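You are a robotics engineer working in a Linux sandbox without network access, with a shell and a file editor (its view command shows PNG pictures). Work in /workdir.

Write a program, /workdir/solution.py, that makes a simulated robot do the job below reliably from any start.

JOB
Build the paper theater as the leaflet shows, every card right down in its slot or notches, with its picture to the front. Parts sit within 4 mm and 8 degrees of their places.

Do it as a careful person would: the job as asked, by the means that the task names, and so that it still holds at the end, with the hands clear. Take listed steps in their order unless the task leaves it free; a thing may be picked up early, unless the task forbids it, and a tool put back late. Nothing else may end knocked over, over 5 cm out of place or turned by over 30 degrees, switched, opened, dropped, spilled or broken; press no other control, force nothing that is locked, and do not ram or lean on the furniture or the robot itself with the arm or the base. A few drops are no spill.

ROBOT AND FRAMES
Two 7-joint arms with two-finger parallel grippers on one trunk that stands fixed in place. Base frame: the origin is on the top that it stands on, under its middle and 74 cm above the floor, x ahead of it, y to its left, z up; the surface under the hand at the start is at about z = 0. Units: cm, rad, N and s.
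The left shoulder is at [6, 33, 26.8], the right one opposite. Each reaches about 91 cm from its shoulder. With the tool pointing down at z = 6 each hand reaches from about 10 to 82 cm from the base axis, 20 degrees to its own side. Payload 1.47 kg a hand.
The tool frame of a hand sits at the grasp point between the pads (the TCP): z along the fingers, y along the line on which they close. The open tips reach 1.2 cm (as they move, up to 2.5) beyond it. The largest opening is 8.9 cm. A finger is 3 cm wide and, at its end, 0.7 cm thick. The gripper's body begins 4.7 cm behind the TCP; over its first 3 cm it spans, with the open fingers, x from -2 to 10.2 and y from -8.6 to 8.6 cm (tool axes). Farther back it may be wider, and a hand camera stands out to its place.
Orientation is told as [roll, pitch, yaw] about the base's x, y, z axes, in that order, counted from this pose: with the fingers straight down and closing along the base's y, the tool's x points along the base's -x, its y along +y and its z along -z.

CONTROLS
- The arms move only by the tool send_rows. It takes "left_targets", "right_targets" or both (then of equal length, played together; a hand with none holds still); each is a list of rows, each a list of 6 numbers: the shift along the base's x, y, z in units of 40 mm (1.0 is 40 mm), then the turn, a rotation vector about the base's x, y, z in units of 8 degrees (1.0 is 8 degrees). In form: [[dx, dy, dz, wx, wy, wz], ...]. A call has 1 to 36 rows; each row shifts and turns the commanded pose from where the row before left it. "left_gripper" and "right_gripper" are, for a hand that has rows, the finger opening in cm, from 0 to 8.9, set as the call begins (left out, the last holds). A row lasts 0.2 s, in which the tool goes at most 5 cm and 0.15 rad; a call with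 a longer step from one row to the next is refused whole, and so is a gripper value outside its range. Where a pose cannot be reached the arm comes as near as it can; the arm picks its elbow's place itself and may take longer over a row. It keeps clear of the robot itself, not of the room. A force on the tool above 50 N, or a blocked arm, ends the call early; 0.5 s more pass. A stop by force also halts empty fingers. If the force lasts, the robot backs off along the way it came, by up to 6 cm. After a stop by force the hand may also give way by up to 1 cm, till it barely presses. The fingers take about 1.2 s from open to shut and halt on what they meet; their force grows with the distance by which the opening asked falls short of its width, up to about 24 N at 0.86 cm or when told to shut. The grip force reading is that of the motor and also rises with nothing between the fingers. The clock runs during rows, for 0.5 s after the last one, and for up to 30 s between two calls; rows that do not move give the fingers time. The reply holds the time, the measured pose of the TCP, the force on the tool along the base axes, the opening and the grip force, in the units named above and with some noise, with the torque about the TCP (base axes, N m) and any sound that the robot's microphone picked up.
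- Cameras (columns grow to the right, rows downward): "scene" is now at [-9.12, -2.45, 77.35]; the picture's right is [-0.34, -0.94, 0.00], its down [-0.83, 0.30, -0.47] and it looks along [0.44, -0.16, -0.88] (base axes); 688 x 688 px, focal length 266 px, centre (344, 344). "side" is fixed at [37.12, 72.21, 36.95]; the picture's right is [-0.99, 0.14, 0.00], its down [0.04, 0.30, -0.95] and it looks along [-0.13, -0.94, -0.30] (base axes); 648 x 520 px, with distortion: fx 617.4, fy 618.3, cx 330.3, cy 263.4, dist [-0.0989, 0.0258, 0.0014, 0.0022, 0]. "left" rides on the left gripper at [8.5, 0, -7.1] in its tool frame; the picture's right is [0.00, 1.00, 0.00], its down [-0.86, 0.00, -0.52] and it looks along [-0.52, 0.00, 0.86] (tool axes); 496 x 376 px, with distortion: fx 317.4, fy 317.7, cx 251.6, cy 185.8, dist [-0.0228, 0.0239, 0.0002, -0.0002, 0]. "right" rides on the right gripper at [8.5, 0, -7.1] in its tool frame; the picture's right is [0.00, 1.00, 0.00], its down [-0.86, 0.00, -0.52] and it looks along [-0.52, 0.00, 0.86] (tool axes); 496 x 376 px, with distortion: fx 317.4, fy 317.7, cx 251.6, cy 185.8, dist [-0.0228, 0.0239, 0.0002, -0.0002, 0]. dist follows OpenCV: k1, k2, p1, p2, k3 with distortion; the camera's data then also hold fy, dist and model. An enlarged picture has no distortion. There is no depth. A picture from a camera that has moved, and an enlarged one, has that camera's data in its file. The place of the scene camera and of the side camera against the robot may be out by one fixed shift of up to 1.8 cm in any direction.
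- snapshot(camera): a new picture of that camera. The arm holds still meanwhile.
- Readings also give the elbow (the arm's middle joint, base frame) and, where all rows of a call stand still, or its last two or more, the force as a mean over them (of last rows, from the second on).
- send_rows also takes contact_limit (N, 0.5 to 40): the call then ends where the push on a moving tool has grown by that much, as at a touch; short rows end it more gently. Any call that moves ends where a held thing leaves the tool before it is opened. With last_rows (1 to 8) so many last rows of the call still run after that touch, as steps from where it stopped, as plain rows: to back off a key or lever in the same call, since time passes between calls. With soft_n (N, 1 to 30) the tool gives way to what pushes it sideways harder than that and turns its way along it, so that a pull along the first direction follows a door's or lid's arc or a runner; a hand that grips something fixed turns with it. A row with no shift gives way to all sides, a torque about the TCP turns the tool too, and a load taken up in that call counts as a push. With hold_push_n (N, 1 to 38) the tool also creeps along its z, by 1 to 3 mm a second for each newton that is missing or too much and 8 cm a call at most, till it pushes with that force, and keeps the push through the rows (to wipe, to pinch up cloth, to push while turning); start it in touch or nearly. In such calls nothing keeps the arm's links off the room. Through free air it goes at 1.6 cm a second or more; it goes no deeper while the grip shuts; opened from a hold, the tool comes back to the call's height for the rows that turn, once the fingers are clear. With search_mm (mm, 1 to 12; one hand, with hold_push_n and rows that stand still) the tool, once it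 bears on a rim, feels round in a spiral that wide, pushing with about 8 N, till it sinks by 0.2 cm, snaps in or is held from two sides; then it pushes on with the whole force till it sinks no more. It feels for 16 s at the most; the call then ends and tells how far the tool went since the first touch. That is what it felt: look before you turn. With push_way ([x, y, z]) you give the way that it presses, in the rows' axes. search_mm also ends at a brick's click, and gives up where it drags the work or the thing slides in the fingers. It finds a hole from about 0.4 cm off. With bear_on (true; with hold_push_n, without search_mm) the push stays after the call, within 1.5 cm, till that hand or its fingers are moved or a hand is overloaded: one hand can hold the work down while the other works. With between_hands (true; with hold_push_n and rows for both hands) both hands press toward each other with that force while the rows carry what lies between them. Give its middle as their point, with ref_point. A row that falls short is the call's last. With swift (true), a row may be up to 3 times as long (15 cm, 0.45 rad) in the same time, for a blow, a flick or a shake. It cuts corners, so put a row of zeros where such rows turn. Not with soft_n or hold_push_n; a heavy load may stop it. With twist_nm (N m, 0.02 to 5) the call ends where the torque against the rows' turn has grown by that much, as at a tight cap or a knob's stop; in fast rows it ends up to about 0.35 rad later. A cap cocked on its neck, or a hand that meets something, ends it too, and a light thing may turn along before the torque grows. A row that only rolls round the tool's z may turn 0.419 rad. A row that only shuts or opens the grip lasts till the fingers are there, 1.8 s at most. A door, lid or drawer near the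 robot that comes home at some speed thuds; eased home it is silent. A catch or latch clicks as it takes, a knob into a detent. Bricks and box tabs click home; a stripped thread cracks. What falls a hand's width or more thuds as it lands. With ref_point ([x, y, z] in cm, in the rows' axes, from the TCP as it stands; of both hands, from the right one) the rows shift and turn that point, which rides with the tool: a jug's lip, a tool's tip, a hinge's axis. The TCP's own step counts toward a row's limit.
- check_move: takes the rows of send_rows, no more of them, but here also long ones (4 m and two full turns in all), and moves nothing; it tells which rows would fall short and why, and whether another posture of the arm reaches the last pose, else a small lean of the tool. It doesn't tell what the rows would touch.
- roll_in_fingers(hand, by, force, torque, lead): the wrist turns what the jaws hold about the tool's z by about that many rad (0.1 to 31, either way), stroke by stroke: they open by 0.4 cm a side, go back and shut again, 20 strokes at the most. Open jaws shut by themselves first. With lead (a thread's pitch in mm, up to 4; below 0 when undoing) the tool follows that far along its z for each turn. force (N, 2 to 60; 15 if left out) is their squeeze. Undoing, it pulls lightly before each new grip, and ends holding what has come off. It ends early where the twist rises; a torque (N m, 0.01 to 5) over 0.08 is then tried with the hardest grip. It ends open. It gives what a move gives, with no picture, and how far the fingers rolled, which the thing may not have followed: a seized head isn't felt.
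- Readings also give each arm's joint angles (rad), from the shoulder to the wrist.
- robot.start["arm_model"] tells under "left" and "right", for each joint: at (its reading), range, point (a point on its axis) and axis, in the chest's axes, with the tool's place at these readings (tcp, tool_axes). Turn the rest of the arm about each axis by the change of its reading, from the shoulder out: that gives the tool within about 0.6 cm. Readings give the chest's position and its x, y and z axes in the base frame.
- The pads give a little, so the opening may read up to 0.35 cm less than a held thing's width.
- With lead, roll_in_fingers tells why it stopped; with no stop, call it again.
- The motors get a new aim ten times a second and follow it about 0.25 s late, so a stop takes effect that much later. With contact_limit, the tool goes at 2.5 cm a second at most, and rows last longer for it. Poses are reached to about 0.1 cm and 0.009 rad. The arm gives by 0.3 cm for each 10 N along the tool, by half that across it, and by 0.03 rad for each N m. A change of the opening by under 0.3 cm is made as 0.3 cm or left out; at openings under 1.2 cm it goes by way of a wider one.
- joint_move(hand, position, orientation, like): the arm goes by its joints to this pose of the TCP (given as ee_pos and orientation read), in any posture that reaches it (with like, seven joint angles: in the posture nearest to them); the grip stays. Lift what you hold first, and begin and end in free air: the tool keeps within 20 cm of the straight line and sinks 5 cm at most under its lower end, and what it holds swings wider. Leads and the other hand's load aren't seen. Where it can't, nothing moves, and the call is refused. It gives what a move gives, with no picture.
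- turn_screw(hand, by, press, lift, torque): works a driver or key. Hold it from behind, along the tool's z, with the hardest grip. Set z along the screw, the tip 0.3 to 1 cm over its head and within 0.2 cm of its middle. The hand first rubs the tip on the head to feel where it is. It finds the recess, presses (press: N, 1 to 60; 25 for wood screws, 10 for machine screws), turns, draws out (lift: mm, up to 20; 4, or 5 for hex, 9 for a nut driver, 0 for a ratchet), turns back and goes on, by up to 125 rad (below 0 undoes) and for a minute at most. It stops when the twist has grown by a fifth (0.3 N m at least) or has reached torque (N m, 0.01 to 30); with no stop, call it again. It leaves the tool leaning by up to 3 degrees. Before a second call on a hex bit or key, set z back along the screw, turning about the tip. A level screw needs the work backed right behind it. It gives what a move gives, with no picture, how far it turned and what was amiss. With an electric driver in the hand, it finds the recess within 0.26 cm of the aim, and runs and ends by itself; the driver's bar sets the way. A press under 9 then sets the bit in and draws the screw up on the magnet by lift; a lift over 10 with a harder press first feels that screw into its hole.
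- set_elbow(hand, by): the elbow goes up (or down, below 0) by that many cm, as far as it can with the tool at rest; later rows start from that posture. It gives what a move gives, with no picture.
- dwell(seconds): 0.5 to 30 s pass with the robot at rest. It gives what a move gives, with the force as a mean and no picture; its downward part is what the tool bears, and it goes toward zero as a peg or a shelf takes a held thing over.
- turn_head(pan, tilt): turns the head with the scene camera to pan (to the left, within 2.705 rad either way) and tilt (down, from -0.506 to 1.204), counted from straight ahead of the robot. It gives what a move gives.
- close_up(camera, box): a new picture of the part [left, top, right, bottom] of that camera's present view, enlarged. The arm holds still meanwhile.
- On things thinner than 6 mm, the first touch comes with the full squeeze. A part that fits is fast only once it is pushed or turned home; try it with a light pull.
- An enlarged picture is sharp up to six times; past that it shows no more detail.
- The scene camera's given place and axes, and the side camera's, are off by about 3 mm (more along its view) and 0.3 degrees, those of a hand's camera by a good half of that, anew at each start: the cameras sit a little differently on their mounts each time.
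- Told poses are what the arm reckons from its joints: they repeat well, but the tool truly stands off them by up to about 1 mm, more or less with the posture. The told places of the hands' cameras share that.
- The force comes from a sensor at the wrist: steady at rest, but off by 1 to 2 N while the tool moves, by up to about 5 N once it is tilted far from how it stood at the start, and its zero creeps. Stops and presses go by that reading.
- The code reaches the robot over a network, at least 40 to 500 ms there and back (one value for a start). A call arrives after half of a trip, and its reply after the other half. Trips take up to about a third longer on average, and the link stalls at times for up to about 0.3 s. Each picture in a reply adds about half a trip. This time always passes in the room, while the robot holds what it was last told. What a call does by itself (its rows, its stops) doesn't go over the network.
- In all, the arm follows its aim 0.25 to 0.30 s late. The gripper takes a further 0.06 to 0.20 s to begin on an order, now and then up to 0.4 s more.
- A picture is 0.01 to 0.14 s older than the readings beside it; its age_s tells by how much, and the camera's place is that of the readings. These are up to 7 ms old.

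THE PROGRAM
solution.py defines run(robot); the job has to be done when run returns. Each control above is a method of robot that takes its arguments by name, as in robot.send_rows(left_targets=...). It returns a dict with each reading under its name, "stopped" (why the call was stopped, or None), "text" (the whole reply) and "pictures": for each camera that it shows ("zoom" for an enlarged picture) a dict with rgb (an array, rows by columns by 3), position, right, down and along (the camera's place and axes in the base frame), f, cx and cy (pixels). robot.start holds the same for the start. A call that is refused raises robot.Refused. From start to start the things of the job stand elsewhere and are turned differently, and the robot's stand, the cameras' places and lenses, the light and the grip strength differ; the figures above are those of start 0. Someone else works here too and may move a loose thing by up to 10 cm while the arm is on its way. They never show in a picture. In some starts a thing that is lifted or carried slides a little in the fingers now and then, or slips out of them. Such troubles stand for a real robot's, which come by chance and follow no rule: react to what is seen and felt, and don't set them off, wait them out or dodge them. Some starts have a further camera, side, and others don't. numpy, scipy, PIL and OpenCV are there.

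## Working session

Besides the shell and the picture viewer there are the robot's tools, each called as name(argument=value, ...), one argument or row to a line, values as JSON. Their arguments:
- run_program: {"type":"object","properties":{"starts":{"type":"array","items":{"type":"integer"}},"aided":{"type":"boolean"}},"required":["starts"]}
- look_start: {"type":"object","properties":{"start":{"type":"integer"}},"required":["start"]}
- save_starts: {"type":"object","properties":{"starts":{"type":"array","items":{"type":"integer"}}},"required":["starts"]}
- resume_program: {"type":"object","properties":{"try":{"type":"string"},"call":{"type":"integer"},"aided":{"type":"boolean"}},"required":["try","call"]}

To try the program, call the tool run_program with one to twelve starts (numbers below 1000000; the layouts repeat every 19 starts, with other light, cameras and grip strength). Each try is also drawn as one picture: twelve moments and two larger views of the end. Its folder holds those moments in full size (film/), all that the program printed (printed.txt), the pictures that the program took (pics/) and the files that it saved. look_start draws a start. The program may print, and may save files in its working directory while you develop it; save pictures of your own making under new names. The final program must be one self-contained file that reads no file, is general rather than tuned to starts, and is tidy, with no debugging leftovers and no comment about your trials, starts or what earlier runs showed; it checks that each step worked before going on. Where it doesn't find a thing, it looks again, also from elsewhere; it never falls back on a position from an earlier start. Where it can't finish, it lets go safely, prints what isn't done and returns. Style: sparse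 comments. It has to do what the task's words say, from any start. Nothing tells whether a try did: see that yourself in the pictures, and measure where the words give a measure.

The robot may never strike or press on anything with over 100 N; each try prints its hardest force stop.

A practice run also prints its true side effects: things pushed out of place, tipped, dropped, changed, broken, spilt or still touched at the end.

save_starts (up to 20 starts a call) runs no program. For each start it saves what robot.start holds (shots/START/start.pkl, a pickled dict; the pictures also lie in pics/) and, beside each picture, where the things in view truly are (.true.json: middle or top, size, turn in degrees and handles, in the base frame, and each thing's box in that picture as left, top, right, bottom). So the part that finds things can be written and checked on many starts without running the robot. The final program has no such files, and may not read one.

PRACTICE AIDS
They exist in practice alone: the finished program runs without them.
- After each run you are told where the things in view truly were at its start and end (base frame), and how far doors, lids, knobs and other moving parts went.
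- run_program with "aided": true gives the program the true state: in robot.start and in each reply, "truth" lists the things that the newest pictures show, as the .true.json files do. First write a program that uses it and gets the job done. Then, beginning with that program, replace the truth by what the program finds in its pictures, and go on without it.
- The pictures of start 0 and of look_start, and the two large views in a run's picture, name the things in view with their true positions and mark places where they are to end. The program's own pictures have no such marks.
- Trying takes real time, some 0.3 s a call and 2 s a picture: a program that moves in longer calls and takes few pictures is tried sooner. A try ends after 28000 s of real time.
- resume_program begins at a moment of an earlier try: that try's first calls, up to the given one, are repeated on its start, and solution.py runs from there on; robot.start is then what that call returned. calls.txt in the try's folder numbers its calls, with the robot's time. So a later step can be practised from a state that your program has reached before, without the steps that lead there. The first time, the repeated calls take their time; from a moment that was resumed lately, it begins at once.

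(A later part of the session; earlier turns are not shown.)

```bash
cd /workdir && for s in 0 3 5 8; do echo "#### $s"; grep -E '^(>>)|!|verdict|grasp|slide|wiped|berth|laid|REFUSED|STOP #' runs/030_start$s/log.txt | cut -c1-190 | head -70; done
```

```text
#### 0
#### 3
   REFUSED #151 joint_move left [ 1.03  0.1  -0.05  1.85 -0.25  1.85  2.63] it found no way there; nothing moved
   STOP #202 send_rows stopped in row 4 (left hand): the held thing left the tool; the commanded pose is now the measured one
   ! #202 advance: Trouble the card has slipped out of the fingers
>> recover toadstool #202 t427
  #213 verdict n3 r0.86 l0.17 c(24.0 37.1 4.1) n[-0.96  0.29 -0.01] up[-0.01  0.01  1.  ] mid [24.  37.1  3.7] T[23.9, 37.1, 3.6] y-107 t0
  #220 verdict n5 r0.89 l0.13 c(24.0 37.1 4.1) n[-0.95  0.3  -0.  ] up[0. 0. 1.] mid [24.  37.1  3.7] T[23.9, 37.1, 3.6] y-107 t0
  #227 verdict n7 r1.00 l0.26 c(24.0 37.1 4.1) n[-0.96  0.29 -0.  ] up[0. 0. 1.] mid [24.  37.1  3.7] T[23.9, 37.1, 3.6] y-107 t0
  berth holder of the stage arch (-4.93 -3.60 0.00°) True
   REFUSED #240 joint_move left [ 0.93 -0.13 -0.02  2.1  -0.26  1.6   2.61] it found no way there; nothing moved
   STOP #305 send_rows stopped in row 1 (left hand): the held thing left the tool; the commanded pose is now the measured one
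   ! #305 advance: Trouble the card has slipped out of the fingers
>> recover left rail #305 t641
  #313 verdict n2 r0.68 l0.02 c(18.7 33.7 2.4) n[ 0.36 -0.09 -0.93] up[-0.87  0.33 -0.36] mid [18.7 33.7  2.4] T[18.9, 33.5, 2.2] y-108 t0 T[29.0, -23.8, 2.2] y-96 t0
  #320 verdict n4 r0.77 l0.29 c(18.8 33.5 2.4) n[-0.95  0.3   0.08] up[ 0.09 -0.01  1.  ] mid [18.8 33.5  2.4] T[18.9, 33.5, 2.2] y-108 t0 T[29.0, -23.8, 2.2] y-96 t0
  berth holder of the stage arch (0.10 -7.20 0.00°) True
   STOP #374 joint_move stopped (right hand): the held thing left the tool; the commanded pose is now the measured one
   ! #374 show: Trouble the card has slipped out of the fingers
>> recover moon hanger #374 t782
  #384 verdict n3 r1.34 l0.48 c(30.0 -23.9 2.0) n[0. 0. 1.] up[-0.99  0.12  0.  ] mid [ 31.6 -23.9   2. ] T[31.6, -23.9, 2.0] y-97 t90
  no grasp
  slide right c18.3 n6 o6.0 lean 0 edge -5.18 to c(26.0 -21.0 2.0) n[0. 0. 1.] up[-0.93  0.37  0.  ]
    #390 wiped err [ 0.35  0.1  -0.06] [-3. -3.  4.] F [2.9, -2.7, 11.0]
>> recover moon hanger #392 t830
  #402 verdict n3 r1.31 l0.52 c(26.7 -21.8 2.0) n[0. 0. 1.] up[-0.98  0.19  0.  ] mid [ 28.2 -21.8   2. ] T[28.3, -21.8, 2.0] y-101 t90
  no grasp
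  slide right c21.4 n3 o2.5 lean 0 edge -5.18 to c(25.5 -21.1 2.0) n[0. 0. 1.] up[-0.92  0.4   0.  ]
    #408 wiped err [0.31 0.04 0.  ] [-2. -5.  3.] F [2.2, -2.8, 12.5]
>> recover moon hanger #410 t876
  #420 verdict n3 r1.28 l0.55 c(26.0 -21.5 2.0) n[0. 0. 1.] up[-0.97  0.23  0.  ] mid [ 27.6 -21.6   2. ] T[27.6, -21.6, 2.0] y-103 t90
  no grasp
  slide right c21.1 n2 o0.0 lean 0 edge -5.18 to c(25.2 -21.3 2.0) n[0. 0. 1.] up[-0.95  0.32  0.  ]
    #426 wiped err [ 0.34  0.06 -0.02] [ 2. -9. -2.] F [2.4, -2.1, 11.1]
>> recover moon hanger #428 t921
  #438 verdict n3 r1.27 l0.58 c(25.5 -21.4 2.0) n[0. 0. 1.] up[-0.97  0.25  0.  ] mid [ 27.1 -21.6   2. ] T[27.1, -21.6, 2.0] y-105 t90
  grasp right c18.4 lean -30 tip(2.3 6.6) pitch -40 z[ 0.54 -0.54 -0.64] -> theater base
  slide right c19.3 n3 o0.0 lean 0 edge -5.18 to c(23.6 -21.5 2.0) n[0. 0. 1.] up[-0.98  0.21  0.  ]
    #444 wiped err [ 0.37 -0.03 -0.01] [ 3. -9. -3.] F [2.9, 0.5, 10.9]
>> recover moon hanger #446 t969
  #456 verdict n3 r1.20 l0.15 c(22.6 -21.2 1.2) n[-0.55  0.06  0.83] up[-0.83  0.09 -0.56] mid [ 23.9 -21.1   2.1] T[23.9, -21.1, 2.0] y-96 t122
  grasp right c27.4 lean 180 tip(2.5 1.6) pitch -20 z[-0.59  0.06 -0.81] -> None
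  slide right c10.8 n7 o6.0 lean 25 edge -5.18 to c(17.2 -21.2 1.2) n[-0.55 -0.04  0.83] up[-0.83 -0.06 -0.56]
    #464 wiped err [-0.01 -0.01 -0.51] [-3. -4.  2.] F [-0.8, -0.6, 0.5]
>> recover moon hanger #466 t1021
  #479 verdict n3 r1.15 l0.39 c(22.6 -21.2 1.2) n[-0.52  0.05  0.85] up[-0.85  0.09 -0.52] mid [ 24.  -21.1   2. ] T[24.0, -21.1, 2.0] y-96 t122
  grasp right c29.1 lean 180 tip(2.5 1.2) pitch -20 z[-0.62  0.07 -0.78] -> None
  slide right c7.3 n8 o0.0 lean 25 edge -5.18 to c(15.8 -18.3 1.2) n[-0.52  0.06  0.85] up[-0.85  0.1  -0.52]
    #485 wiped err [-0.01  0.03 -0.47] [-2.  1.  5.] F [-0.8, -0.6, 0.1]
>> recover moon hanger #487 t1075
  #498 verdict n3 r1.03 l0.27 c(22.6 -21.2 1.2) n[-0.52  0.06  0.85] up[-0.85  0.09 -0.52] mid [ 24.  -21.1   2. ] T[24.0, -21.1, 2.0] y-96 t122
  grasp right c28.7 lean 180 tip(2.5 1.2) pitch -20 z[-0.62  0.07 -0.78] -> None
  slide right c7.3 n8 o0.0 lean 25 edge -5.18 to c(15.8 -18.3 1.2) n[-0.52  0.06  0.85] up[-0.84  0.1  -0.52]
    #504 wiped err [-0.01 -0.01 -0.45] [-1. -4.  7.] F [-0.6, -0.8, 0.1]
>> recover moon hanger #506 t1124
  #517 verdict n3 r1.02 l0.23 c(22.7 -20.7 1.1) n[ 0.5  -0.06 -0.86] up[-0.86  0.09 -0.51] mid [ 24.1 -21.1   1.9] T[24.0, -21.1, 2.0] y-96 t122
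  #524 verdict n5 r1.10 l0.21 c(22.7 -20.7 1.1) n[ 0.5  -0.05 -0.86] up[-0.86  0.09 -0.5 ] mid [ 24.  -21.1   1.9] T[24.0, -21.1, 2.0] y-96 t122
  grasp right c32.1 lean 180 tip(2.5 1.6) pitch 40 z[-0.34  0.04 -0.94] -> None
  slide right c7.0 n8 o0.0 lean 0 edge -5.18 to c(15.8 -17.8 1.1) n[ 0.5  -0.06 -0.86] up[-0.86  0.1  -0.5 ]
    #531 wiped err [ 0.05  0.01 -0.4 ] [-2. -3. -2.] F [-0.3, -0.1, 0.9]
>> recover moon hanger #533 t1191
  #545 verdict n3 r1.23 l0.47 c(21.0 -21.3 0.9) n[-0.37  0.07  0.93] up[-0.91  0.18 -0.37] mid [ 22.5 -21.3   1.5] T[22.4, -21.3, 1.4] y-101 t112
  no grasp
  slide right c7.6 n6 o0.0 lean 0 edge -5.18 to c(16.0 -18.3 0.9) n[-0.37  0.08  0.93] up[-0.91  0.2  -0.37]
    #551 wiped err [ 0.03  0.04 -0.38] [ 0. -3.  4.] F [-0.5, -0.6, 1.1]
>> recover moon hanger #553 t1240
  #564 verdict n3 r1.47 l0.67 c(18.7 -20.4 0.2) n[-0. -0.  1.] up[-0.98  0.2  -0.  ] mid [ 20.3 -20.4   0.2] T[20.3, -20.4, 0.2] y-101 t90
  no grasp
  slide left c13.9 n21 o2.5 lean 0 edge -5.18 to c(-0.2 -16.3 0.2) n[-0. -0.  1.] up[-0.89  0.45 -0.  ]
    #574 wiped err [ 0.2  -0.25 -0.03] [-4. -4. 11.] F [3.8, 0.6, 7.8]
>> recover moon hanger #576 t1304
  #586 verdict n2 r0.62 l0.07 c(-20.3 -8.7 8.9) n[ 0.91  0.41 -0.02] up[ 0.41 -0.91  0.  ] mid [-21.   -7.3   9.1] T[1.4, -16.7, 0.2] y-115 t90
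#### 5
#### 8
   ! #82 feed_in: Trouble the card does not go in
   ! #103 feed_in: Trouble the card has slid in the fingers
   ! #215 feed_in: Trouble the card does not go in
   ! #239 feed_in: Trouble the card does not go in
   REFUSED #333 joint_move left [ 1.02 -0.68 -0.19  2.49  0.37  1.51 -0.4 ] it found no way there; nothing moved
   REFUSED #388 joint_move left [ 1.02 -0.68 -0.19  2.49  0.37  1.51 -0.4 ] it found no way there; nothing moved
   ! #411 feed_in: Trouble the card does not go in
   ! #460 feed_in: Trouble the card does not go in
```

```bash
cd /workdir && cat dev/wrap.py
```

```text
# ======== development wrapper (not part of the final program)
import pickle, traceback, time, base64
np.set_printoptions(precision=3, suppress=True, linewidth=220)
DEV = dict(cards=None, resume=None, extra=None)
class Proxy:
    def __init__(s, robot):
        s._r = robot; s.start = robot.start; s.Refused = robot.Refused; s.log = []; s.t = 0; s.truth = {}; s.n = 0; s.npic = 0
    def __getattr__(s, name):
        def f(**k):
            s.n += 1
            try: r = getattr(s._r, name)(**k)
            except s.Refused as e:
                print('   REFUSED #%d' % s.n, name, k.get('hand'), np.round(k.get('like', 0), 2), e); s.log.append((s.n, name, k, {'refused': str(e)})); raise
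            s.t = r.get('t', s.t)
            s.npic += len(r.get('pictures') or {})
            slim = {a: b for a, b in r.items() if a != 'pictures'}
            slim['pictures'] = {c: {a: b for a, b in p.items() if a != 'rgb'} for c, p in (r.get('pictures') or {}).items()}
            s.log.append((s.n, name, k, slim))
            if r.get('stopped') and 'as much as was asked' not in r['stopped']: print('   STOP #%d' % s.n, name, r['stopped'][:200])
            for key in r:
                if 'out of reach' in key: print('   SHORT #%d' % s.n, r[key][:150])
                if 'sound' in key or 'hear' in key: print('   SOUND #%d' % s.n, key, r[key])
            return r
        return f
def boards(b): return dict(base=b.base, sky=b.holders[0], arch=b.holders[1])
def fp(p): return '(%.2f %.2f %.2f°)' % (p[0, 3], p[1, 3], math.degrees(yaw_of(p)))
def wrap_method(cls, name, after):
    orig = getattr(cls, name)
    def f(self, *a, **k):
        try: r = orig(self, *a, **k)
        except Exception as e:
            if not hasattr(e, 'told'): e.told = 1; print('   ! #%d %s: %s %s' % (PX.n, name, type(e).__name__, e))
            raise
        if after: after(self, r, *a, **k)
        return r
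    setattr(cls, name, f)
_fit_board, _fit_card, _camera_fix = fit_board, fit_card, camera_fix
LAST = {}; FITS = []
def fit_board(view, board, pose, cards, reach):
    r = _fit_board(view, board, pose, cards, reach); LAST['b'] = (r, inverse(pose) @ r.pose, reach)
    FITS.append(('board', PX.npic, [k for k, b in boards(BD).items() if b is board][0], view.pose, pose, [(c.name, l) for c, l in cards], reach, tuple(r), np.packbits(view.clear))); return r
def fit_card(view, card, pose, *a, **k):
    r = _fit_card(view, card, pose, *a, **k); LAST['c'] = r if LAST.get('cn') != PX.n or r.quality > LAST['c'].quality else LAST['c']; LAST['cn'] = PX.n
    FITS.append(('card', PX.npic, card.name, view.pose, pose, a, k, tuple(r), np.packbits(view.clear))); return r
def camera_fix(*a):
    r = _camera_fix(*a); print('  camera_fix', r[0][:3, 3], rotvec(r[0]) * 1000, fp(r[1].pose), 'q%.2f n%d' % r[1][1:]); return r
def _look(self, r, hand, board, *a, **k):
    f, d, reach = LAST['b']; print('  #%d look %s q%.2f n%d reach %g d%s' % (PX.n, fp(board.pose), f.quality, f.count, reach, fp(d)))
def _show(self, r, *a):
    d = inverse(self.plan.hold) @ self.hold; print('  #%d show q%.2f d' % (PX.n, LAST['c'].quality), d[[0, 2], 3], '%.2f°' % math.degrees(rotvec(d)[1]), 'raw', np.round((inverse(self.rig.tool(self.hand) @ self.plan.hold) @ LAST['c'].pose)[[0, 2], 3], 2))
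def _plan(self, p, card, *a):
    LAST['hold'] = p.hold; t = inverse(p.hold)
    print('== %s #%d t%.0f %s cost %.1f lean %.0f u %.1f' % (card.name, PX.n, PX.t, p.hand, p.cost, math.degrees(math.atan2(-t[0, 2], -t[2, 2])), t[0, 3]))
    STATES[PX.n] = snapshot_state(BD)
STATES = {}
def berth_state(b, c, berth):
    if berth is None: return None
    if berth in c.seats + c.rests: return (c.seats + c.rests).index(berth)
    return (b.boards.index(berth.board), berth.local, berth.depth)
def berth_from(b, c, s):
    return None if s is None else (c.seats + c.rests)[s] if isinstance(s, int) else Berth(b.boards[s[0]], s[1], s[2])
OV = {}
def snapshot_state(b):
    cur = LAST.get('cur', b.cards[0])
    if b.overview is not None and not OV:
        v = b.overview.view
        OV.update(view={k: x for k, x in v.__dict__.items() if k not in ('rgb', 'clear')}, jpg=cv2.imencode('.jpg', v.rgb.astype(np.uint8), [1, 93])[1], boards=[x.pose for x in b.boards], joints={h: b.rig.joints(h) for h in HANDS})
    return pickle.dumps(dict(boards={k: v.pose for k, v in boards(b).items()}, cards=[(berth_state(b, c, c.berth), c.home, c.facing_known) for c in b.cards], mount=b.mount_error, head=b.head_error,
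        trail=b.trail, cur=b.cards.index(cur), origin=berth_state(b, cur, b.tried.origin), headview={k: (v if k not in ('rgb', 'clear') else None) for k, v in b.rig.head.__dict__.items()}))
def restore_state(b, blob):
    d = pickle.loads(base64.b64decode(blob)); OV.update(pickle.loads(base64.b64decode(DEV['ov'])))
    v = View(dict(PX.start['pictures']['scene'], rgb=cv2.imdecode(OV['jpg'], 1))); v.__dict__.update(OV['view'])
    for x, p in zip(b.boards, OV['boards']): x.pose = p
    joints = b.rig.joints; b.rig.joints = lambda h: OV['joints'][h]; b.overview = b.sighting(v, np.array([25, 0, 0])); b.rig.joints = joints
    for k, v in d['boards'].items(): boards(b)[k].pose = v
    for c, (s, home, fk) in zip(b.cards, d['cards']): c.berth, c.home, c.facing_known = berth_from(b, c, s), home, fk
    b.mount_error, b.head_error, b.trail = d['mount'], d['head'], d['trail']
    cur = b.cards[d['cur']]; DEV['first'] = d['cur']; DEV['origin'] = (cur, berth_from(b, cur, d['origin']))
    b.rig.head = View(PX.start['pictures']['scene']); b.rig.head.__dict__.update({k: v for k, v in d['headview'].items() if v is not None})
_line = Rig.line
def line(self, hand, poses, pace=2.5, limit=None, rest=0):
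    r = _line(self, hand, poses, pace, limit, rest)
    if pace < 0.3 or not r:
        hold = BD.hold if BD.card is not None else np.eye(4)
        e = inverse(poses[-1] @ hold) @ self.tool(hand) @ hold
        print('    #%d line %s z%.2f err' % (PX.n, 'ok  ' if r else 'STOP', (self.tool(hand) @ hold)[2, 3]), np.round(e[:3, 3], 2), np.round(rotvec(e) * 1000), 'F', self.state[hand + '_ft_force'], self.opening(hand), limit)
    return r
Rig.line = line
_swing = Rig.swing
def swing(self, hand, pose, posture):
    r = _swing(self, hand, pose, posture); d = self.joints(hand) - posture
    if np.abs(d).max() > 0.4: print('    #%d swing posture off' % PX.n, d)
    return r
Rig.swing = swing
wrap_method(Builder, 'look', _look); wrap_method(Builder, 'show', _show); wrap_method(Planner, 'plan', _plan)
wrap_method(Builder, 'search', lambda s, r, v, b: r and print('  #%d found' % PX.n, b.name, fp(b.pose)))
wrap_method(Builder, 'calibrate', lambda s, r, h: print('  head', h, apply(s.head_error[h], (15, 0, 29)) - (15, 0, 29), rotvec(s.head_error[h]) * 1000))
for _n in ('advance', 'calibrate_mount', 'find'): wrap_method(Builder, _n, None)
wrap_method(Builder, 'feed_in', lambda s, r, *a: print('  fed %.2f' % r))
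wrap_method(Builder, 'press_home', lambda s, r, *a: print('  pressed %.2f' % r))
wrap_method(Planner, 'press_plan', lambda s, r, *a: print('  press with', r[0], 'yaw %.0f cost %.1f' % (math.degrees(yaw_of(inverse(r[1]) @ TOOL_DOWN)), r[2].cost)))
def pose_text(card, p): return 'c(%.1f %.1f %.1f) n%s up%s' % (*apply(p, card.centre), np.round(p[:3, 1], 2), np.round(p[:3, 2], 2))
TRUE = {}
def true_text(card):
    key = 'notched rail' if 'rail' in card.name else card.name; ts = [t for t in BD.rig.state.get('truth', []) if t['name'].startswith(key)]
    return ' '.join('T%s y%.0f t%.0f' % (t['centre'], t['yaw'], t['tilt']) for t in ts)
_verdict = Hunt.verdict
def verdict(self, *a):
    t = time.process_time(); r = _verdict(self, *a)
    print('  #%d verdict n%d r%.2f l%.2f' % (PX.n, len(self.sightings), *r[1:]), pose_text(self.card, r[0]), 'mid', np.round(apply(r[0], (0, 0, self.card.height / 2)), 1), true_text(self.card)); FITS.append(('verdict', PX.npic, self.card.name, r, [s.view.pose for s in self.sightings])); return r
Hunt.verdict = verdict
_recover = Builder.recover
def recover(self, card):
    STATES[PX.n] = snapshot_state(self); print('>> recover %s #%d t%.0f' % (card.name, PX.n, PX.t)); _recover(self, card)
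    if card.berth: print('  berth', card.berth.board.name, fp(card.berth.local), card.facing_known)
Builder.recover = recover
def _grasp(self, g):
    if not g.plan: return print('  no grasp')
    h = inverse(g.plan.hold); print('  grasp %s c%.1f lean %.0f tip(%.1f %.1f) pitch %.0f z%s -> %s' % (g.plan.hand, g.cost, math.degrees(math.atan2(-h[0, 2], -h[2, 2])), *apply(h, (0, 0, TIP))[::2], math.degrees(math.asin((inverse(self.pose) @ g.tool)[1, 2])), np.round(g.tool[:3, 2], 2), g.plan.landing.berth and g.plan.landing.berth.board.name))
wrap_method(Salvage, 'grasp', _grasp)
wrap_method(Salvage, 'slide', lambda s, r: print('  slide', r and '%s c%.1f n%d o%.1f lean %.0f edge %.2f to %s' % (r.hand, r.cost, len(r.tools), r.opening, math.degrees(math.acos(min(1, -r.tools[0][2, 2]))), s.terrain.edge, pose_text(s.card, r.motion @ s.pose))))
wrap_method(Rig, 'wipe', lambda s, r, h, p, f: print('    #%d wiped err' % PX.n, np.round((s.tool(h) - p[-1])[:3, 3], 2), np.round(rotvec(s.tool(h) @ inverse(p[-1])) * 1000), 'F', s.state[h + '_ft_force']))
wrap_method(Builder, 'lay_down', lambda s, r: print('  #%d laid down' % PX.n, s.trail[0]))
wrap_method(Builder, 'shut_on', lambda s, r, c, h, *a: s.tried.poses and print('  #%d shut' % PX.n, r, s.rig.opening(h), s.rig.state[h + '_ft_force']))
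wrap_method(Builder, 'survey', lambda s, r: print('  edge %.2f' % table_edge(s.overview)))
_pict = shows_a_picture
def shows_a_picture(view, card, pose):
    r = _pict(view, card, pose); print('    picture', r, 'front toward camera', view.eye(pose)[1] < 0); return r
def report(truth):
    b = [t for t in truth if t['name'] == 'theater base']
    if not b: return print('NO BASE IN TRUTH')
    pose = planar(*b[0]['centre'][:2], deg(b[0]['yaw'])); out = []; bad = 0
    mine = BD.base.pose
    if mine is not None and abs(wrap(yaw_of(mine) - yaw_of(pose))) < deg(0.7) and norm((mine - pose)[:2, 3]) < 0.15: pose = planar(*b[0]['centre'][:2], yaw_of(mine))
    for c in BD.cards:
        want = apply(c.seats[0].local, (0, 0, c.height / 2)); key = 'notched rail' if 'rail' in c.name else c.name
        ts = [t for t in truth if t['name'].startswith(key)]
        if not ts: out.append(c.name + ' ?'); continue
        t = min(ts, key=lambda t: norm(apply(inverse(pose), t['centre']) - want)); e = apply(inverse(pose), t['centre']) - want
        a = math.degrees(wrap(deg(t['yaw']) - yaw_of(pose @ c.seats[0].local))); a = (a + 90) % 180 - 90 if 'rail' in c.name else a
        ok = norm(e) < 0.4 and abs(a) < 8 and t['tilt'] < 8; bad += not ok
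        out.append('%s%s %.2f %.2f %.2f y%.0f t%d' % ('' if ok else 'BAD ', c.name.split()[0], *e, a, t['tilt']))
    print('TRUTH bad=%d:' % bad, ' | '.join(out))
_init = Builder.__init__
def init(self, robot):
    global BD
    _init(self, robot); BD = self
    if DEV['resume']:
        restore_state(self, DEV['resume']); self.prepare = lambda: None
Builder.__init__ = init
_advance = Builder.advance
def advance(self, card):
    if card.home or (DEV['cards'] is not None and self.cards.index(card) not in DEV['cards']): return True
    if self.cards.index(card) < DEV.get('first', 0): return True
    LAST['cur'] = card
    if self.tried.origin is None and DEV.get('origin') and DEV['origin'][0] is card: self.tried.origin = DEV['origin'][1]
    r = _advance(self, card)
    if r and DEV['extra']: DEV['extra'](self, card)
    return r
Builder.advance = advance
_run = run
def run(robot):
    global PX
    PX = Proxy(robot)
    if DEV['resume'] and 'arm_model' not in robot.start: PX.start = {**pickle.loads(base64.b64decode(DEV['start'])), **{k: v for k, v in robot.start.items() if k != 'pictures'}}
    if DEV['resume']: PX.start = dict(PX.start); PX.start['pictures'] = {'scene': dict(rgb=np.zeros((688, 688, 3), np.uint8), right=[1,0,0], down=[0,1,0], along=[0,0,1], position=[0,0,0], f=1, cx=1, cy=1)}
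    t0 = time.process_time(); import sys; out = sys.stdout; sys.stdout = open('log.txt', 'w', buffering=1)
    try: _run(PX)
    except Trouble as e: print('GAVE UP', e)
    except Exception: traceback.print_exc(file=__import__('sys').stdout)
    finally:
        try:
            BD.head_view(apply(BD.base.pose, corners((-12, 12, -10, 10, 0, 17))), 'left')
            if 'truth' in BD.rig.state: report(BD.rig.state['truth'])
        except Exception: traceback.print_exc(file=__import__('sys').stdout)
        print('END t%.0f calls %d pics %d cpu %.0f' % (PX.t, PX.n, PX.npic, time.process_time() - t0))
        sys.stdout = out; print(' '.join(l[:60].strip() for l in open('log.txt') if l.startswith(('TRUTH bad', 'Not fin', 'Traceback', 'END')))[:200])
        pickle.dump(dict(log=PX.log, states=STATES, ov=OV, fits=FITS, start={k: v for k, v in PX.start.items() if k != 'pictures'}), open('log.pkl', 'wb'))
```

```bash
cd /workdir && grep -E '^(>>)|!|verdict|grasp|slide|wiped|berth|laid|REFUSED|STOP #' runs/030_start3/log.txt | cut -c1-190 | tail -n +70; echo; sed -n 1,150p runs/030_start8/log.txt | cut -c1-150
```

```text
  #586 verdict n2 r0.62 l0.07 c(-20.3 -8.7 8.9) n[ 0.91  0.41 -0.02] up[ 0.41 -0.91  0.  ] mid [-21.   -7.3   9.1] T[1.4, -16.7, 0.2] y-115 t90
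  #587 verdict n2 r0.62 l0.07 c(-20.3 -8.7 8.9) n[ 0.91  0.41 -0.02] up[ 0.41 -0.91  0.  ] mid [-21.   -7.3   9.1] T[1.4, -16.7, 0.2] y-115 t90
  #591 verdict n3 r1.32 l0.55 c(-0.1 -16.3 0.1) n[0. 0. 1.] up[-0.9   0.43  0.  ] mid [  1.4 -16.7   0.1] T[1.4, -16.7, 0.2] y-115 t90
  grasp right c22.6 lean 30 tip(7.8 6.1) pitch -40 z[ 0.76  0.06 -0.64] -> holder of the night sky
  slide right c10.5 n5 o0.0 lean 25 edge -5.18 to c(-4.3 -16.3 0.1) n[0. 0. 1.] up[-0.87  0.5   0.  ]
    #598 wiped err [ 0.22  0.29 -0.04] [ 3. -5.  0.] F [4.8, -0.6, 13.0]
>> recover moon hanger #600 t1363
  #605 verdict n1 r0.50 l0.01 c(-1.7 -3.5 0.1) n[-0.  0.  1.] up[ 0.88 -0.48  0.  ] mid [-3.2 -3.   0.1] T[-2.6, -16.7, 0.2] y-119 t90
  #606 verdict n1 r0.50 l0.01 c(-1.7 -3.5 0.1) n[-0.  0.  1.] up[ 0.88 -0.48  0.  ] mid [-3.2 -3.   0.1] T[-2.6, -16.7, 0.2] y-119 t90
  #607 verdict n1 r0.50 l0.01 c(-1.7 -3.5 0.1) n[-0.  0.  1.] up[ 0.88 -0.48  0.  ] mid [-3.2 -3.   0.1] T[-2.6, -16.7, 0.2] y-119 t90
  #608 verdict n1 r0.50 l0.01 c(-1.7 -3.5 0.1) n[-0.  0.  1.] up[ 0.88 -0.48  0.  ] mid [-3.2 -3.   0.1] T[-2.6, -16.7, 0.2] y-119 t90
  #614 verdict n2 r0.60 l0.10 c(-19.3 -10.6 9.7) n[-0.93 -0.36  0.03] up[-0.36  0.93  0.01] mid [-18.7 -12.1  10. ] T[-2.6, -16.7, 0.2] y-119 t90
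  #615 verdict n2 r0.60 l0.10 c(-19.3 -10.6 9.7) n[-0.93 -0.36  0.03] up[-0.36  0.93  0.01] mid [-18.7 -12.1  10. ] T[-2.6, -16.7, 0.2] y-119 t90
  #616 verdict n2 r0.60 l0.10 c(-19.3 -10.6 9.7) n[-0.93 -0.36  0.03] up[-0.36  0.93  0.01] mid [-18.7 -12.1  10. ] T[-2.6, -16.7, 0.2] y-119 t90
  #617 verdict n2 r0.60 l0.10 c(-19.3 -10.6 9.7) n[-0.93 -0.36  0.03] up[-0.36  0.93  0.01] mid [-18.7 -12.1  10. ] T[-2.6, -16.7, 0.2] y-119 t90
  #630 verdict n3 r0.89 l0.06 c(25.1 5.0 2.3) n[-0.  0.  1.] up[-1.   -0.09 -0.  ] mid [26.6  5.4  2.3] T[-2.6, -16.7, 0.2] y-119 t90
  #639 verdict n5 r0.66 l0.09 c(-1.0 -5.9 0.1) n[-0. -0.  1.] up[ 0.88 -0.48 -0.  ] mid [-2.5 -5.4  0.1] T[-2.6, -16.7, 0.2] y-119 t90
  #646 verdict n7 r0.81 l0.17 c(-4.1 -16.1 0.1) n[-0. -0. -1.] up[-0.88  0.48 -0.  ] mid [ -2.9 -17.1   0.1] T[-2.6, -16.7, 0.2] y-119 t90
  #647 verdict n7 r0.81 l0.17 c(-4.1 -16.1 0.1) n[-0. -0. -1.] up[-0.88  0.48 -0.  ] mid [ -2.9 -17.1   0.1] T[-2.6, -16.7, 0.2] y-119 t90
  grasp right c4.5 lean 0 tip(-3.7 4.9) pitch 0 z[ 0.88 -0.48  0.  ] -> theater base

  #6 found theater base (23.18 -5.45 24.25°)
  #6 found holder of the night sky (37.98 -35.42 -66.01°)
  #6 found holder of the stage arch (22.58 21.48 -105.79°)
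  camera_fix [-0.023 -0.085 -0.09 ] [ 1.783 -1.677 -0.997] (23.94 -5.41 23.81°) q1.00 n1166
  head left [ 0.915  0.052 -0.562] [ 0.323 -0.866 -6.425]
  camera_fix [-0.014  0.186 -0.433] [ 2.465 -2.28  -1.303] (23.94 -5.43 24.07°) q1.00 n1172
  head right [ 0.886 -0.002 -0.536] [ 0.257 -0.764 -2.192]
  #43 found holder of the night sky (38.51 -35.35 -66.47°)
  #44 found holder of the stage arch (23.56 21.44 -106.13°)
  edge -5.00
== night sky #45 t59 right cost 0.0 lean 0 u -0.0
  #48 look (38.47 -35.23 -66.30°) q1.00 n74 reach 0 d(-0.13 0.01 0.17°)
  #50 look (38.47 -35.27 -66.16°) q1.00 n76 reach 0 d(0.04 -0.02 0.14°)
  #59 show q0.99 d [ 0.03 -0.  ] -0.45° raw [0.07 0.08]
  #64 look (23.91 -5.44 24.08°) q1.00 n210 reach 0 d(-0.03 -0.00 0.01°)
  #66 look (23.96 -5.43 23.96°) q1.00 n227 reach 0 d(0.05 -0.01 -0.13°)
    #67 line ok   z2.04 err [-0.04  0.   -0.01] [-2.  7.  1.] F [0.4, -0.1, -0.6] 0.29 3.5
    #68 line STOP z1.90 err [-0.02  0.01  1.5 ] [  2. -27.  -1.] F [0.3, 0.0, -0.8] 0.29 8
    #70 line STOP z2.40 err [-0.13 -0.08  0.36] [-5.  8. -1.] F [0.5, 0.0, -1.2] 0.29 3.5
    #72 line STOP z2.69 err [-0.17 -0.11  0.64] [-5. 15. -1.] F [0.3, -0.1, -0.1] 0.29 3.5
    #74 line ok   z2.11 err [-0.17 -0.09  0.06] [-3. 13. -1.] F [0.4, 0.1, -0.2] 0.29 3.5
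    #75 line STOP z1.89 err [-0.3  -0.03  1.49] [ -0. -16.  -1.] F [0.0, -0.7, -0.7] 0.29 8
    #77 line STOP z2.67 err [-0.41 -0.03  0.65] [ 2. 18. -1.] F [-0.4, 0.2, 0.6] 0.29 3.5
    #79 line STOP z2.70 err [-0.37 -0.03  0.67] [-2. 13.  1.] F [0.1, -0.2, 0.2] 0.29 3.5
    #81 line STOP z2.68 err [-0.38 -0.05  0.66] [-2. 15.  1.] F [0.3, -0.1, 0.6] 0.29 3.5
   ! #82 feed_in: Trouble the card does not go in
  #88 show q0.98 d [ 0.014 -0.646] -0.44° raw [ 0.01 -0.65]
  #93 look (23.97 -5.38 24.02°) q1.00 n234 reach 0 d(0.02 0.04 0.06°)
  #95 look (23.95 -5.39 23.91°) q1.00 n230 reach 0 d(-0.01 0.00 -0.11°)
    #96 line STOP z2.24 err [0.09 0.01 0.18] [-2. -0. -2.] F [0.4, 0.2, -0.1] 0.32 3.5
    #97 line STOP z2.35 err [-0.14 -0.01  1.95] [ -2. -34.  -1.] F [-0.5, 0.1, 1.2] 0.32 8
    #99 line STOP z2.26 err [-0.24 -0.07  0.22] [ 2. 16. -0.] F [0.3, -0.3, -0.4] 0.29 3.5
    #100 line STOP z2.26 err [-0.22 -0.03  1.86] [ -2. -36.  -2.] F [-0.3, -0.4, 0.0] 0.29 8
    #102 line STOP z3.20 err [-0.26 -0.01  1.16] [ 4. 25. -4.] F [-0.5, 0.0, -1.0] 0.29 3.5
   ! #103 feed_in: Trouble the card has slid in the fingers
  #109 show q0.98 d [ 0.839 -1.725] -3.17° raw [ 0.84 -1.72]
  #114 look (38.48 -35.25 -66.12°) q1.00 n89 reach 0 d(-0.01 0.02 0.04°)
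  #116 look (38.48 -35.26 -66.19°) q1.00 n78 reach 0 d(0.01 -0.00 -0.07°)
    #117 line ok   z1.64 err [-0.07 -0.03 -0.01] [ 2.  5. -4.] F [0.1, 0.0, -0.5] 0.29 3.5
    #118 line STOP z0.71 err [-0.01  0.02  0.51] [-0. -1. -1.] F [-0.3, 0.2, 0.5] 0.29 8
  fed 0.21
== night sky #121 t220 right cost 2.0 lean -0 u 0.0
  #124 look (38.49 -35.25 -66.15°) q1.00 n78 reach 0 d(-0.00 0.01 0.04°)
  #126 look (38.48 -35.24 -66.16°) q1.00 n82 reach 0 d(-0.01 -0.00 -0.01°)
  #135 show q1.00 d [ 0.024 -0.262] 0.19° raw [ 0.06 -0.26]
  #140 look (24.02 -5.40 24.20°) q1.00 n226 reach 0 d(0.06 -0.04 0.29°)
  #142 look (24.05 -5.42 24.13°) q1.00 n227 reach 0 d(0.02 -0.03 -0.06°)
    #143 line STOP z2.51 err [0.01 0.02 0.46] [ 5. -6. -1.] F [0.0, 0.1, -0.8] 0.29 3.5
    #145 line STOP z2.44 err [-0.02 -0.08  0.39] [-2. -3. -1.] F [-0.1, 0.1, -0.7] 0.29 3.5
    #147 line STOP z2.75 err [ 0.07 -0.03  0.7 ] [-2. -6. -1.] F [-0.1, -0.6, 0.7] 0.29 3.5
    #149 line STOP z2.67 err [-0.03 -0.03  0.62] [-2. -3. -1.] F [0.0, -0.7, -0.1] 0.29 3.5
    #151 line ok   z2.06 err [0.04 0.02 0.01] [ 4. -4. -1.] F [-0.4, 0.9, -0.2] 0.29 3.5
    #152 line STOP z0.92 err [ 0.03 -0.02  0.52] [-3.  1.  1.] F [0.0, -0.4, 1.2] 0.29 8
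  fed 0.22
== hill #155 t292 left cost 9.1 lean -36 u -9.7
  #160 look (23.42 21.44 -106.13°) q1.00 n101 reach 0 d(0.04 -0.14 0.00°)
  #162 look (23.43 21.47 -106.13°) q1.00 n75 reach 0 d(-0.04 0.00 -0.01°)
  #169 show q1.00 d [-0.027 -0.   ] 0.22° raw [-0.06  0.33]
  #174 look (38.45 -35.13 -66.42°) q1.00 n114 reach 0 d(-0.11 0.02 -0.26°)
  #176 look (38.44 -35.14 -66.38°) q1.00 n77 reach 0 d(0.00 -0.02 0.03°)
    #177 line ok   z1.57 err [-0.01 -0.01 -0.08] [1. 3. 1.] F [1.5, 0.3, -1.2] 0.29 3.5
    #178 line ok   z0.52 err [0.12 0.03 0.32] [ 3. -7.  0.] F [0.1, 2.2, 3.7] 0.29 8
  fed 0.02
== hill #181 t349 right cost 6.4 lean -0 u 2.4
  #187 look (38.51 -35.20 -66.24°) q1.00 n99 reach 0 d(0.09 0.04 0.15°)
  #189 look (38.47 -35.28 -66.30°) q1.00 n93 reach 0 d(0.05 -0.07 -0.07°)
  #196 show q1.00 d [ 0.359 -0.164] -2.33° raw [ 0.36 -0.16]
  #199 look (23.98 -5.53 24.35°) q1.00 n214 reach 0 d(-0.11 -0.07 0.22°)
  #201 look (23.98 -5.55 24.28°) q1.00 n158 reach 0 d(-0.01 -0.03 -0.07°)
    #202 line STOP z2.45 err [ 0.01 -0.01  0.4 ] [ 1. -6. -1.] F [0.3, -0.2, 0.4] 0.29 3.5
    #204 line STOP z2.53 err [0.05 0.01 0.47] [ 1. -6. -1.] F [0.2, -0.2, -0.1] 0.29 3.5
    #206 line STOP z2.76 err [-0.01 -0.04  0.74] [ 1. -6. -1.] F [0.5, -0.2, -0.2] 0.29 3.5
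    #208 line STOP z2.74 err [ 0.05 -0.01  0.69] [ 1. -6. -1.] F [0.2, 0.0, 0.7] 0.29 3.5
    #210 line STOP z2.72 err [ 0.   -0.02  0.68] [ 1. -6. -1.] F [0.3, 0.1, 0.6] 0.29 3.5
    #212 line STOP z2.57 err [ 0.05 -0.05  0.5 ] [ 1. -6. -1.] F [0.2, -0.2, 0.1] 0.29 3.5
    #214 line STOP z2.73 err [0.02 0.   0.71] [ 1. -6. -1.] F [-0.1, -0.3, 0.5] 0.29 3.5
   ! #215 feed_in: Trouble the card does not go in
  #219 show q0.97 d [ 0.41  -0.112] -2.86° raw [ 0.41 -0.11]
  #222 look (23.95 -5.54 24.39°) q1.00 n213 reach 0 d(-0.02 0.02 0.11°)
  #224 look (23.96 -5.56 24.25°) q1.00 n157 reach 0 d(-0.00 -0.02 -0.14°)
    #225 line STOP z2.36 err [0.01 0.03 0.32] [ 2. -5.  1.] F [0.2, 0.2, 0.4] 0.29 3.5
    #227 line STOP z2.30 err [-0.01  0.03  0.24] [ 3. -5. -1.] F [0.0, 0.5, 0.1] 0.29 3.5
    #228 line ok   z1.99 err [0.05 0.11 0.21] [ 4.  2. -0.] F [0.8, 0.0, 4.3] 0.32 8
    #230 line STOP z2.86 err [0.01 0.01 0.84] [ 1. -2. -3.] F [0.0, -0.4, 0.2] 0.29 3.5
    #232 line STOP z2.80 err [-0.03  0.01  0.76] [ 3. -2. -4.] F [0.6, -0.2, 0.2] 0.29 3.5
    #234 line STOP z2.86 err [-0.03  0.01  0.83] [ 3. -2. -4.] F [0.2, 0.0, 0.5] 0.29 3.5
    #236 line STOP z2.53 err [-0.06 -0.04  0.46] [ 1. -1. -4.] F [0.6, 0.2, -0.2] 0.32 3.5
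    #238 line STOP z2.87 err [-0.   -0.02  0.87] [ 1. -1. -4.] F [0.2, -0.1, 0.5] 0.32 3.5
   ! #239 feed_in: Trouble the card does not go in
  #243 show q0.95 d [ 0.443 -0.098] -3.24° raw [ 0.44 -0.1 ]
  #246 look (38.48 -35.27 -66.22°) q1.00 n88 reach 0 d(0.00 0.02 0.09°)
  #248 look (38.52 -35.29 -66.26°) q0.93 n89 reach 0 d(0.03 0.02 -0.04°)
    #249 line STOP z2.40 err [ 0.03 -0.    0.76] [ 0. -5. -3.] F [0.4, 0.5, -0.1] 0.29 3.5
    #251 line ok   z1.66 err [ 0.04 -0.03  0.02] [-2. -5. -3.] F [0.6, 0.4, -0.1] 0.29 3.5
    #252 line STOP z0.82 err [ 0.01 -0.07  0.62] [ 1.  1. -1.] F [0.4, 0.9, 0.5] 0.29 8
  fed 0.32
== hill #255 t499 left cost 1.2 lean 36 u 9.7
  #261 look (38.54 -35.13 -66.42°) q1.00 n115 reach 0 d(-0.14 0.08 -0.16°)
  #263 look (38.48 -35.13 -66.55°) q1.00 n85 reach 0 d(-0.02 -0.06 -0.13°)
  #272 show q0.99 d [-0.02  -0.092] -0.03° raw [-0.05 -0.09]
  #275 look (23.97 -5.59 24.13°) q1.00 n179 reach 0 d(-0.00 -0.03 -0.12°)
  #277 look (23.97 -5.59 24.17°) q1.00 n153 reach 0 d(0.01 0.00 0.03°)
    #278 line ok   z2.06 err [-0.02  0.01  0.01] [-2. -2.  2.] F [0.9, 0.1, -0.9] 0.29 3.5
    #279 line ok   z0.68 err [-0.03 -0.03  0.28] [-2.  3. -2.] F [-0.5, 1.4, 4.6] 0.29 8
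  fed -0.02
  press with left yaw 90 cost 0.0
  #285 look (23.89 -5.67 23.87°) q1.00 n108 reach 0 d(-0.11 -0.05 -0.29°)
    #287 line STOP z10.62 err [ 0.03 -0.04 -0.57] [ 1. -2.  3.] F [0.6, -0.2, 0.3] 0.0 4
  pressed -0.03
== pine tree #289 t578 right cost 1.3 lean -0 u 0.0
  #294 look (38.47 -35.24 -66.26°) q1.00 n178 reach 0 d(0.10 -0.05 0.30°)
  #296 look (38.44 -35.20 -66.25°) q1.00 n138 reach 0 d(-0.06 -0.01 0.01°)
  #303 show q0.97 d [ 0.032 -0.   ] -0.02° raw [0.08 0.23]
  #306 look (23.93 -5.63 24.13°) q1.00 n125 reach 0 d(0.05 0.03 0.25°)
  #308 look (23.95 -5.65 24.17°) q1.00 n115 reach 0 d(0.01 -0.03 0.04°)
    #309 line STOP z1.91 err [0.02 0.03 0.5 ] [-2.  2.  1.] F [0.0, -0.1, 0.1] 0.29 8
    #311 line STOP z1.84 err [-0.01  0.02  0.44] [-4.  2.  1.] F [0.6, 0.0, -0.5] 0.29 8
  fed 0.44
  press with right yaw 180 cost 0.0
  #317 look (23.93 -5.62 24.15°) q1.00 n122 reach 0 d(-0.01 0.03 -0.02°)
    #319 line STOP z12.42 err [ 0.04 -0.01 -0.57] [ 0.  0. -3.] F [0.6, 0.3, 0.9] 0.0 4
  pressed -0.03
== cottage #321 t647 left cost 5.0 lean 15 u 0.4
  #326 look (23.38 21.37 -106.15°) q1.00 n183 reach 0 d(0.11 -0.02 -0.02°)
  #328 look (23.37 21.36 -106.23°) q1.00 n129 reach 0 d(0.02 -0.01 -0.08°)
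   REFUSED #333 joint_move left [ 1.02 -0.68 -0.19  2.49  0.37  1.51 -0.4 ] it found no way there; nothing moved
  #337 show q1.00 d [ 0.039 -0.   ] -0.09° raw [0.1  0.04]
  #340 look (23.92 -5.64 23.95°) q1.00 n175 reach 0 d(-0.02 -0.01 -0.20°)
  #342 look (23.93 -5.64 23.92°) q1.00 n128 reach 0 d(0.02 -0.01 -0.03°)
    #343 line ok   z1.68 err [-0.01  0.02  0.02] [2. 2. 3.] F [0.6, 0.2, -0.9] 0.29 8
  fed 0.02
  press with left yaw 90 cost 0.0
  #349 look (23.87 -5.65 23.98°) q1.00 n139 reach 0 d(-0.06 0.02 0.06°)
    #351 line STOP z10.81 err [ 0.08 -0.01 -0.56] [-4.  0. -1.] F [0.8, 0.3, 0.0] 0.0 4
  pressed -0.04
== hedgehog #353 t719 right cost 0.0 lean 0 u 0.5
  #358 look (38.46 -35.22 -66.25°) q1.00 n190 reach 0 d(0.04 0.01 0.00°)
  #360 look (38.54 -35.29 -66.27°) q0.92 n155 reach 0 d(0.09 0.04 -0.02°)
  #367 show q0.89 d [ 0.003 -0.045] -0.30° raw [ 0.01 -0.05]
  #370 look (23.94 -5.63 24.21°) q1.00 n138 reach 0 d(0.07 -0.01 0.23°)
  #372 look (23.90 -5.63 24.23°) q1.00 n103 reach 0 d(-0.03 0.02 0.02°)
    #373 line ok   z0.66 err [0.08 0.02 0.26] [ 2. -5.  1.] F [-0.7, -1.3, 5.3] 0.29 8
  fed -0.04
== toadstool #376 t771 left cost 2.5 lean 40 u 1.1
  #381 look (23.24 21.35 -106.20°) q1.00 n113 reach 0 d(0.04 -0.12 0.03°)
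  #383 look (23.24 21.35 -106.29°) q1.00 n112 reach 0 d(0.00 0.00 -0.09°)
   REFUSED #388 joint_move left [ 1.02 -0.68 -0.19  2.49  0.37  1.51 -0.4 ] it found no way there; nothing moved
  #392 show q0.92 d [-0.002 -0.036] -0.30° raw [-0.01 -0.04]
  #395 look (23.98 -5.60 24.06°) q1.00 n113 reach 0 d(0.08 -0.00 -0.16°)
  #397 look (24.01 -5.59 24.03°) q1.00 n112 reach 0 d(0.03 -0.01 -0.03°)
```

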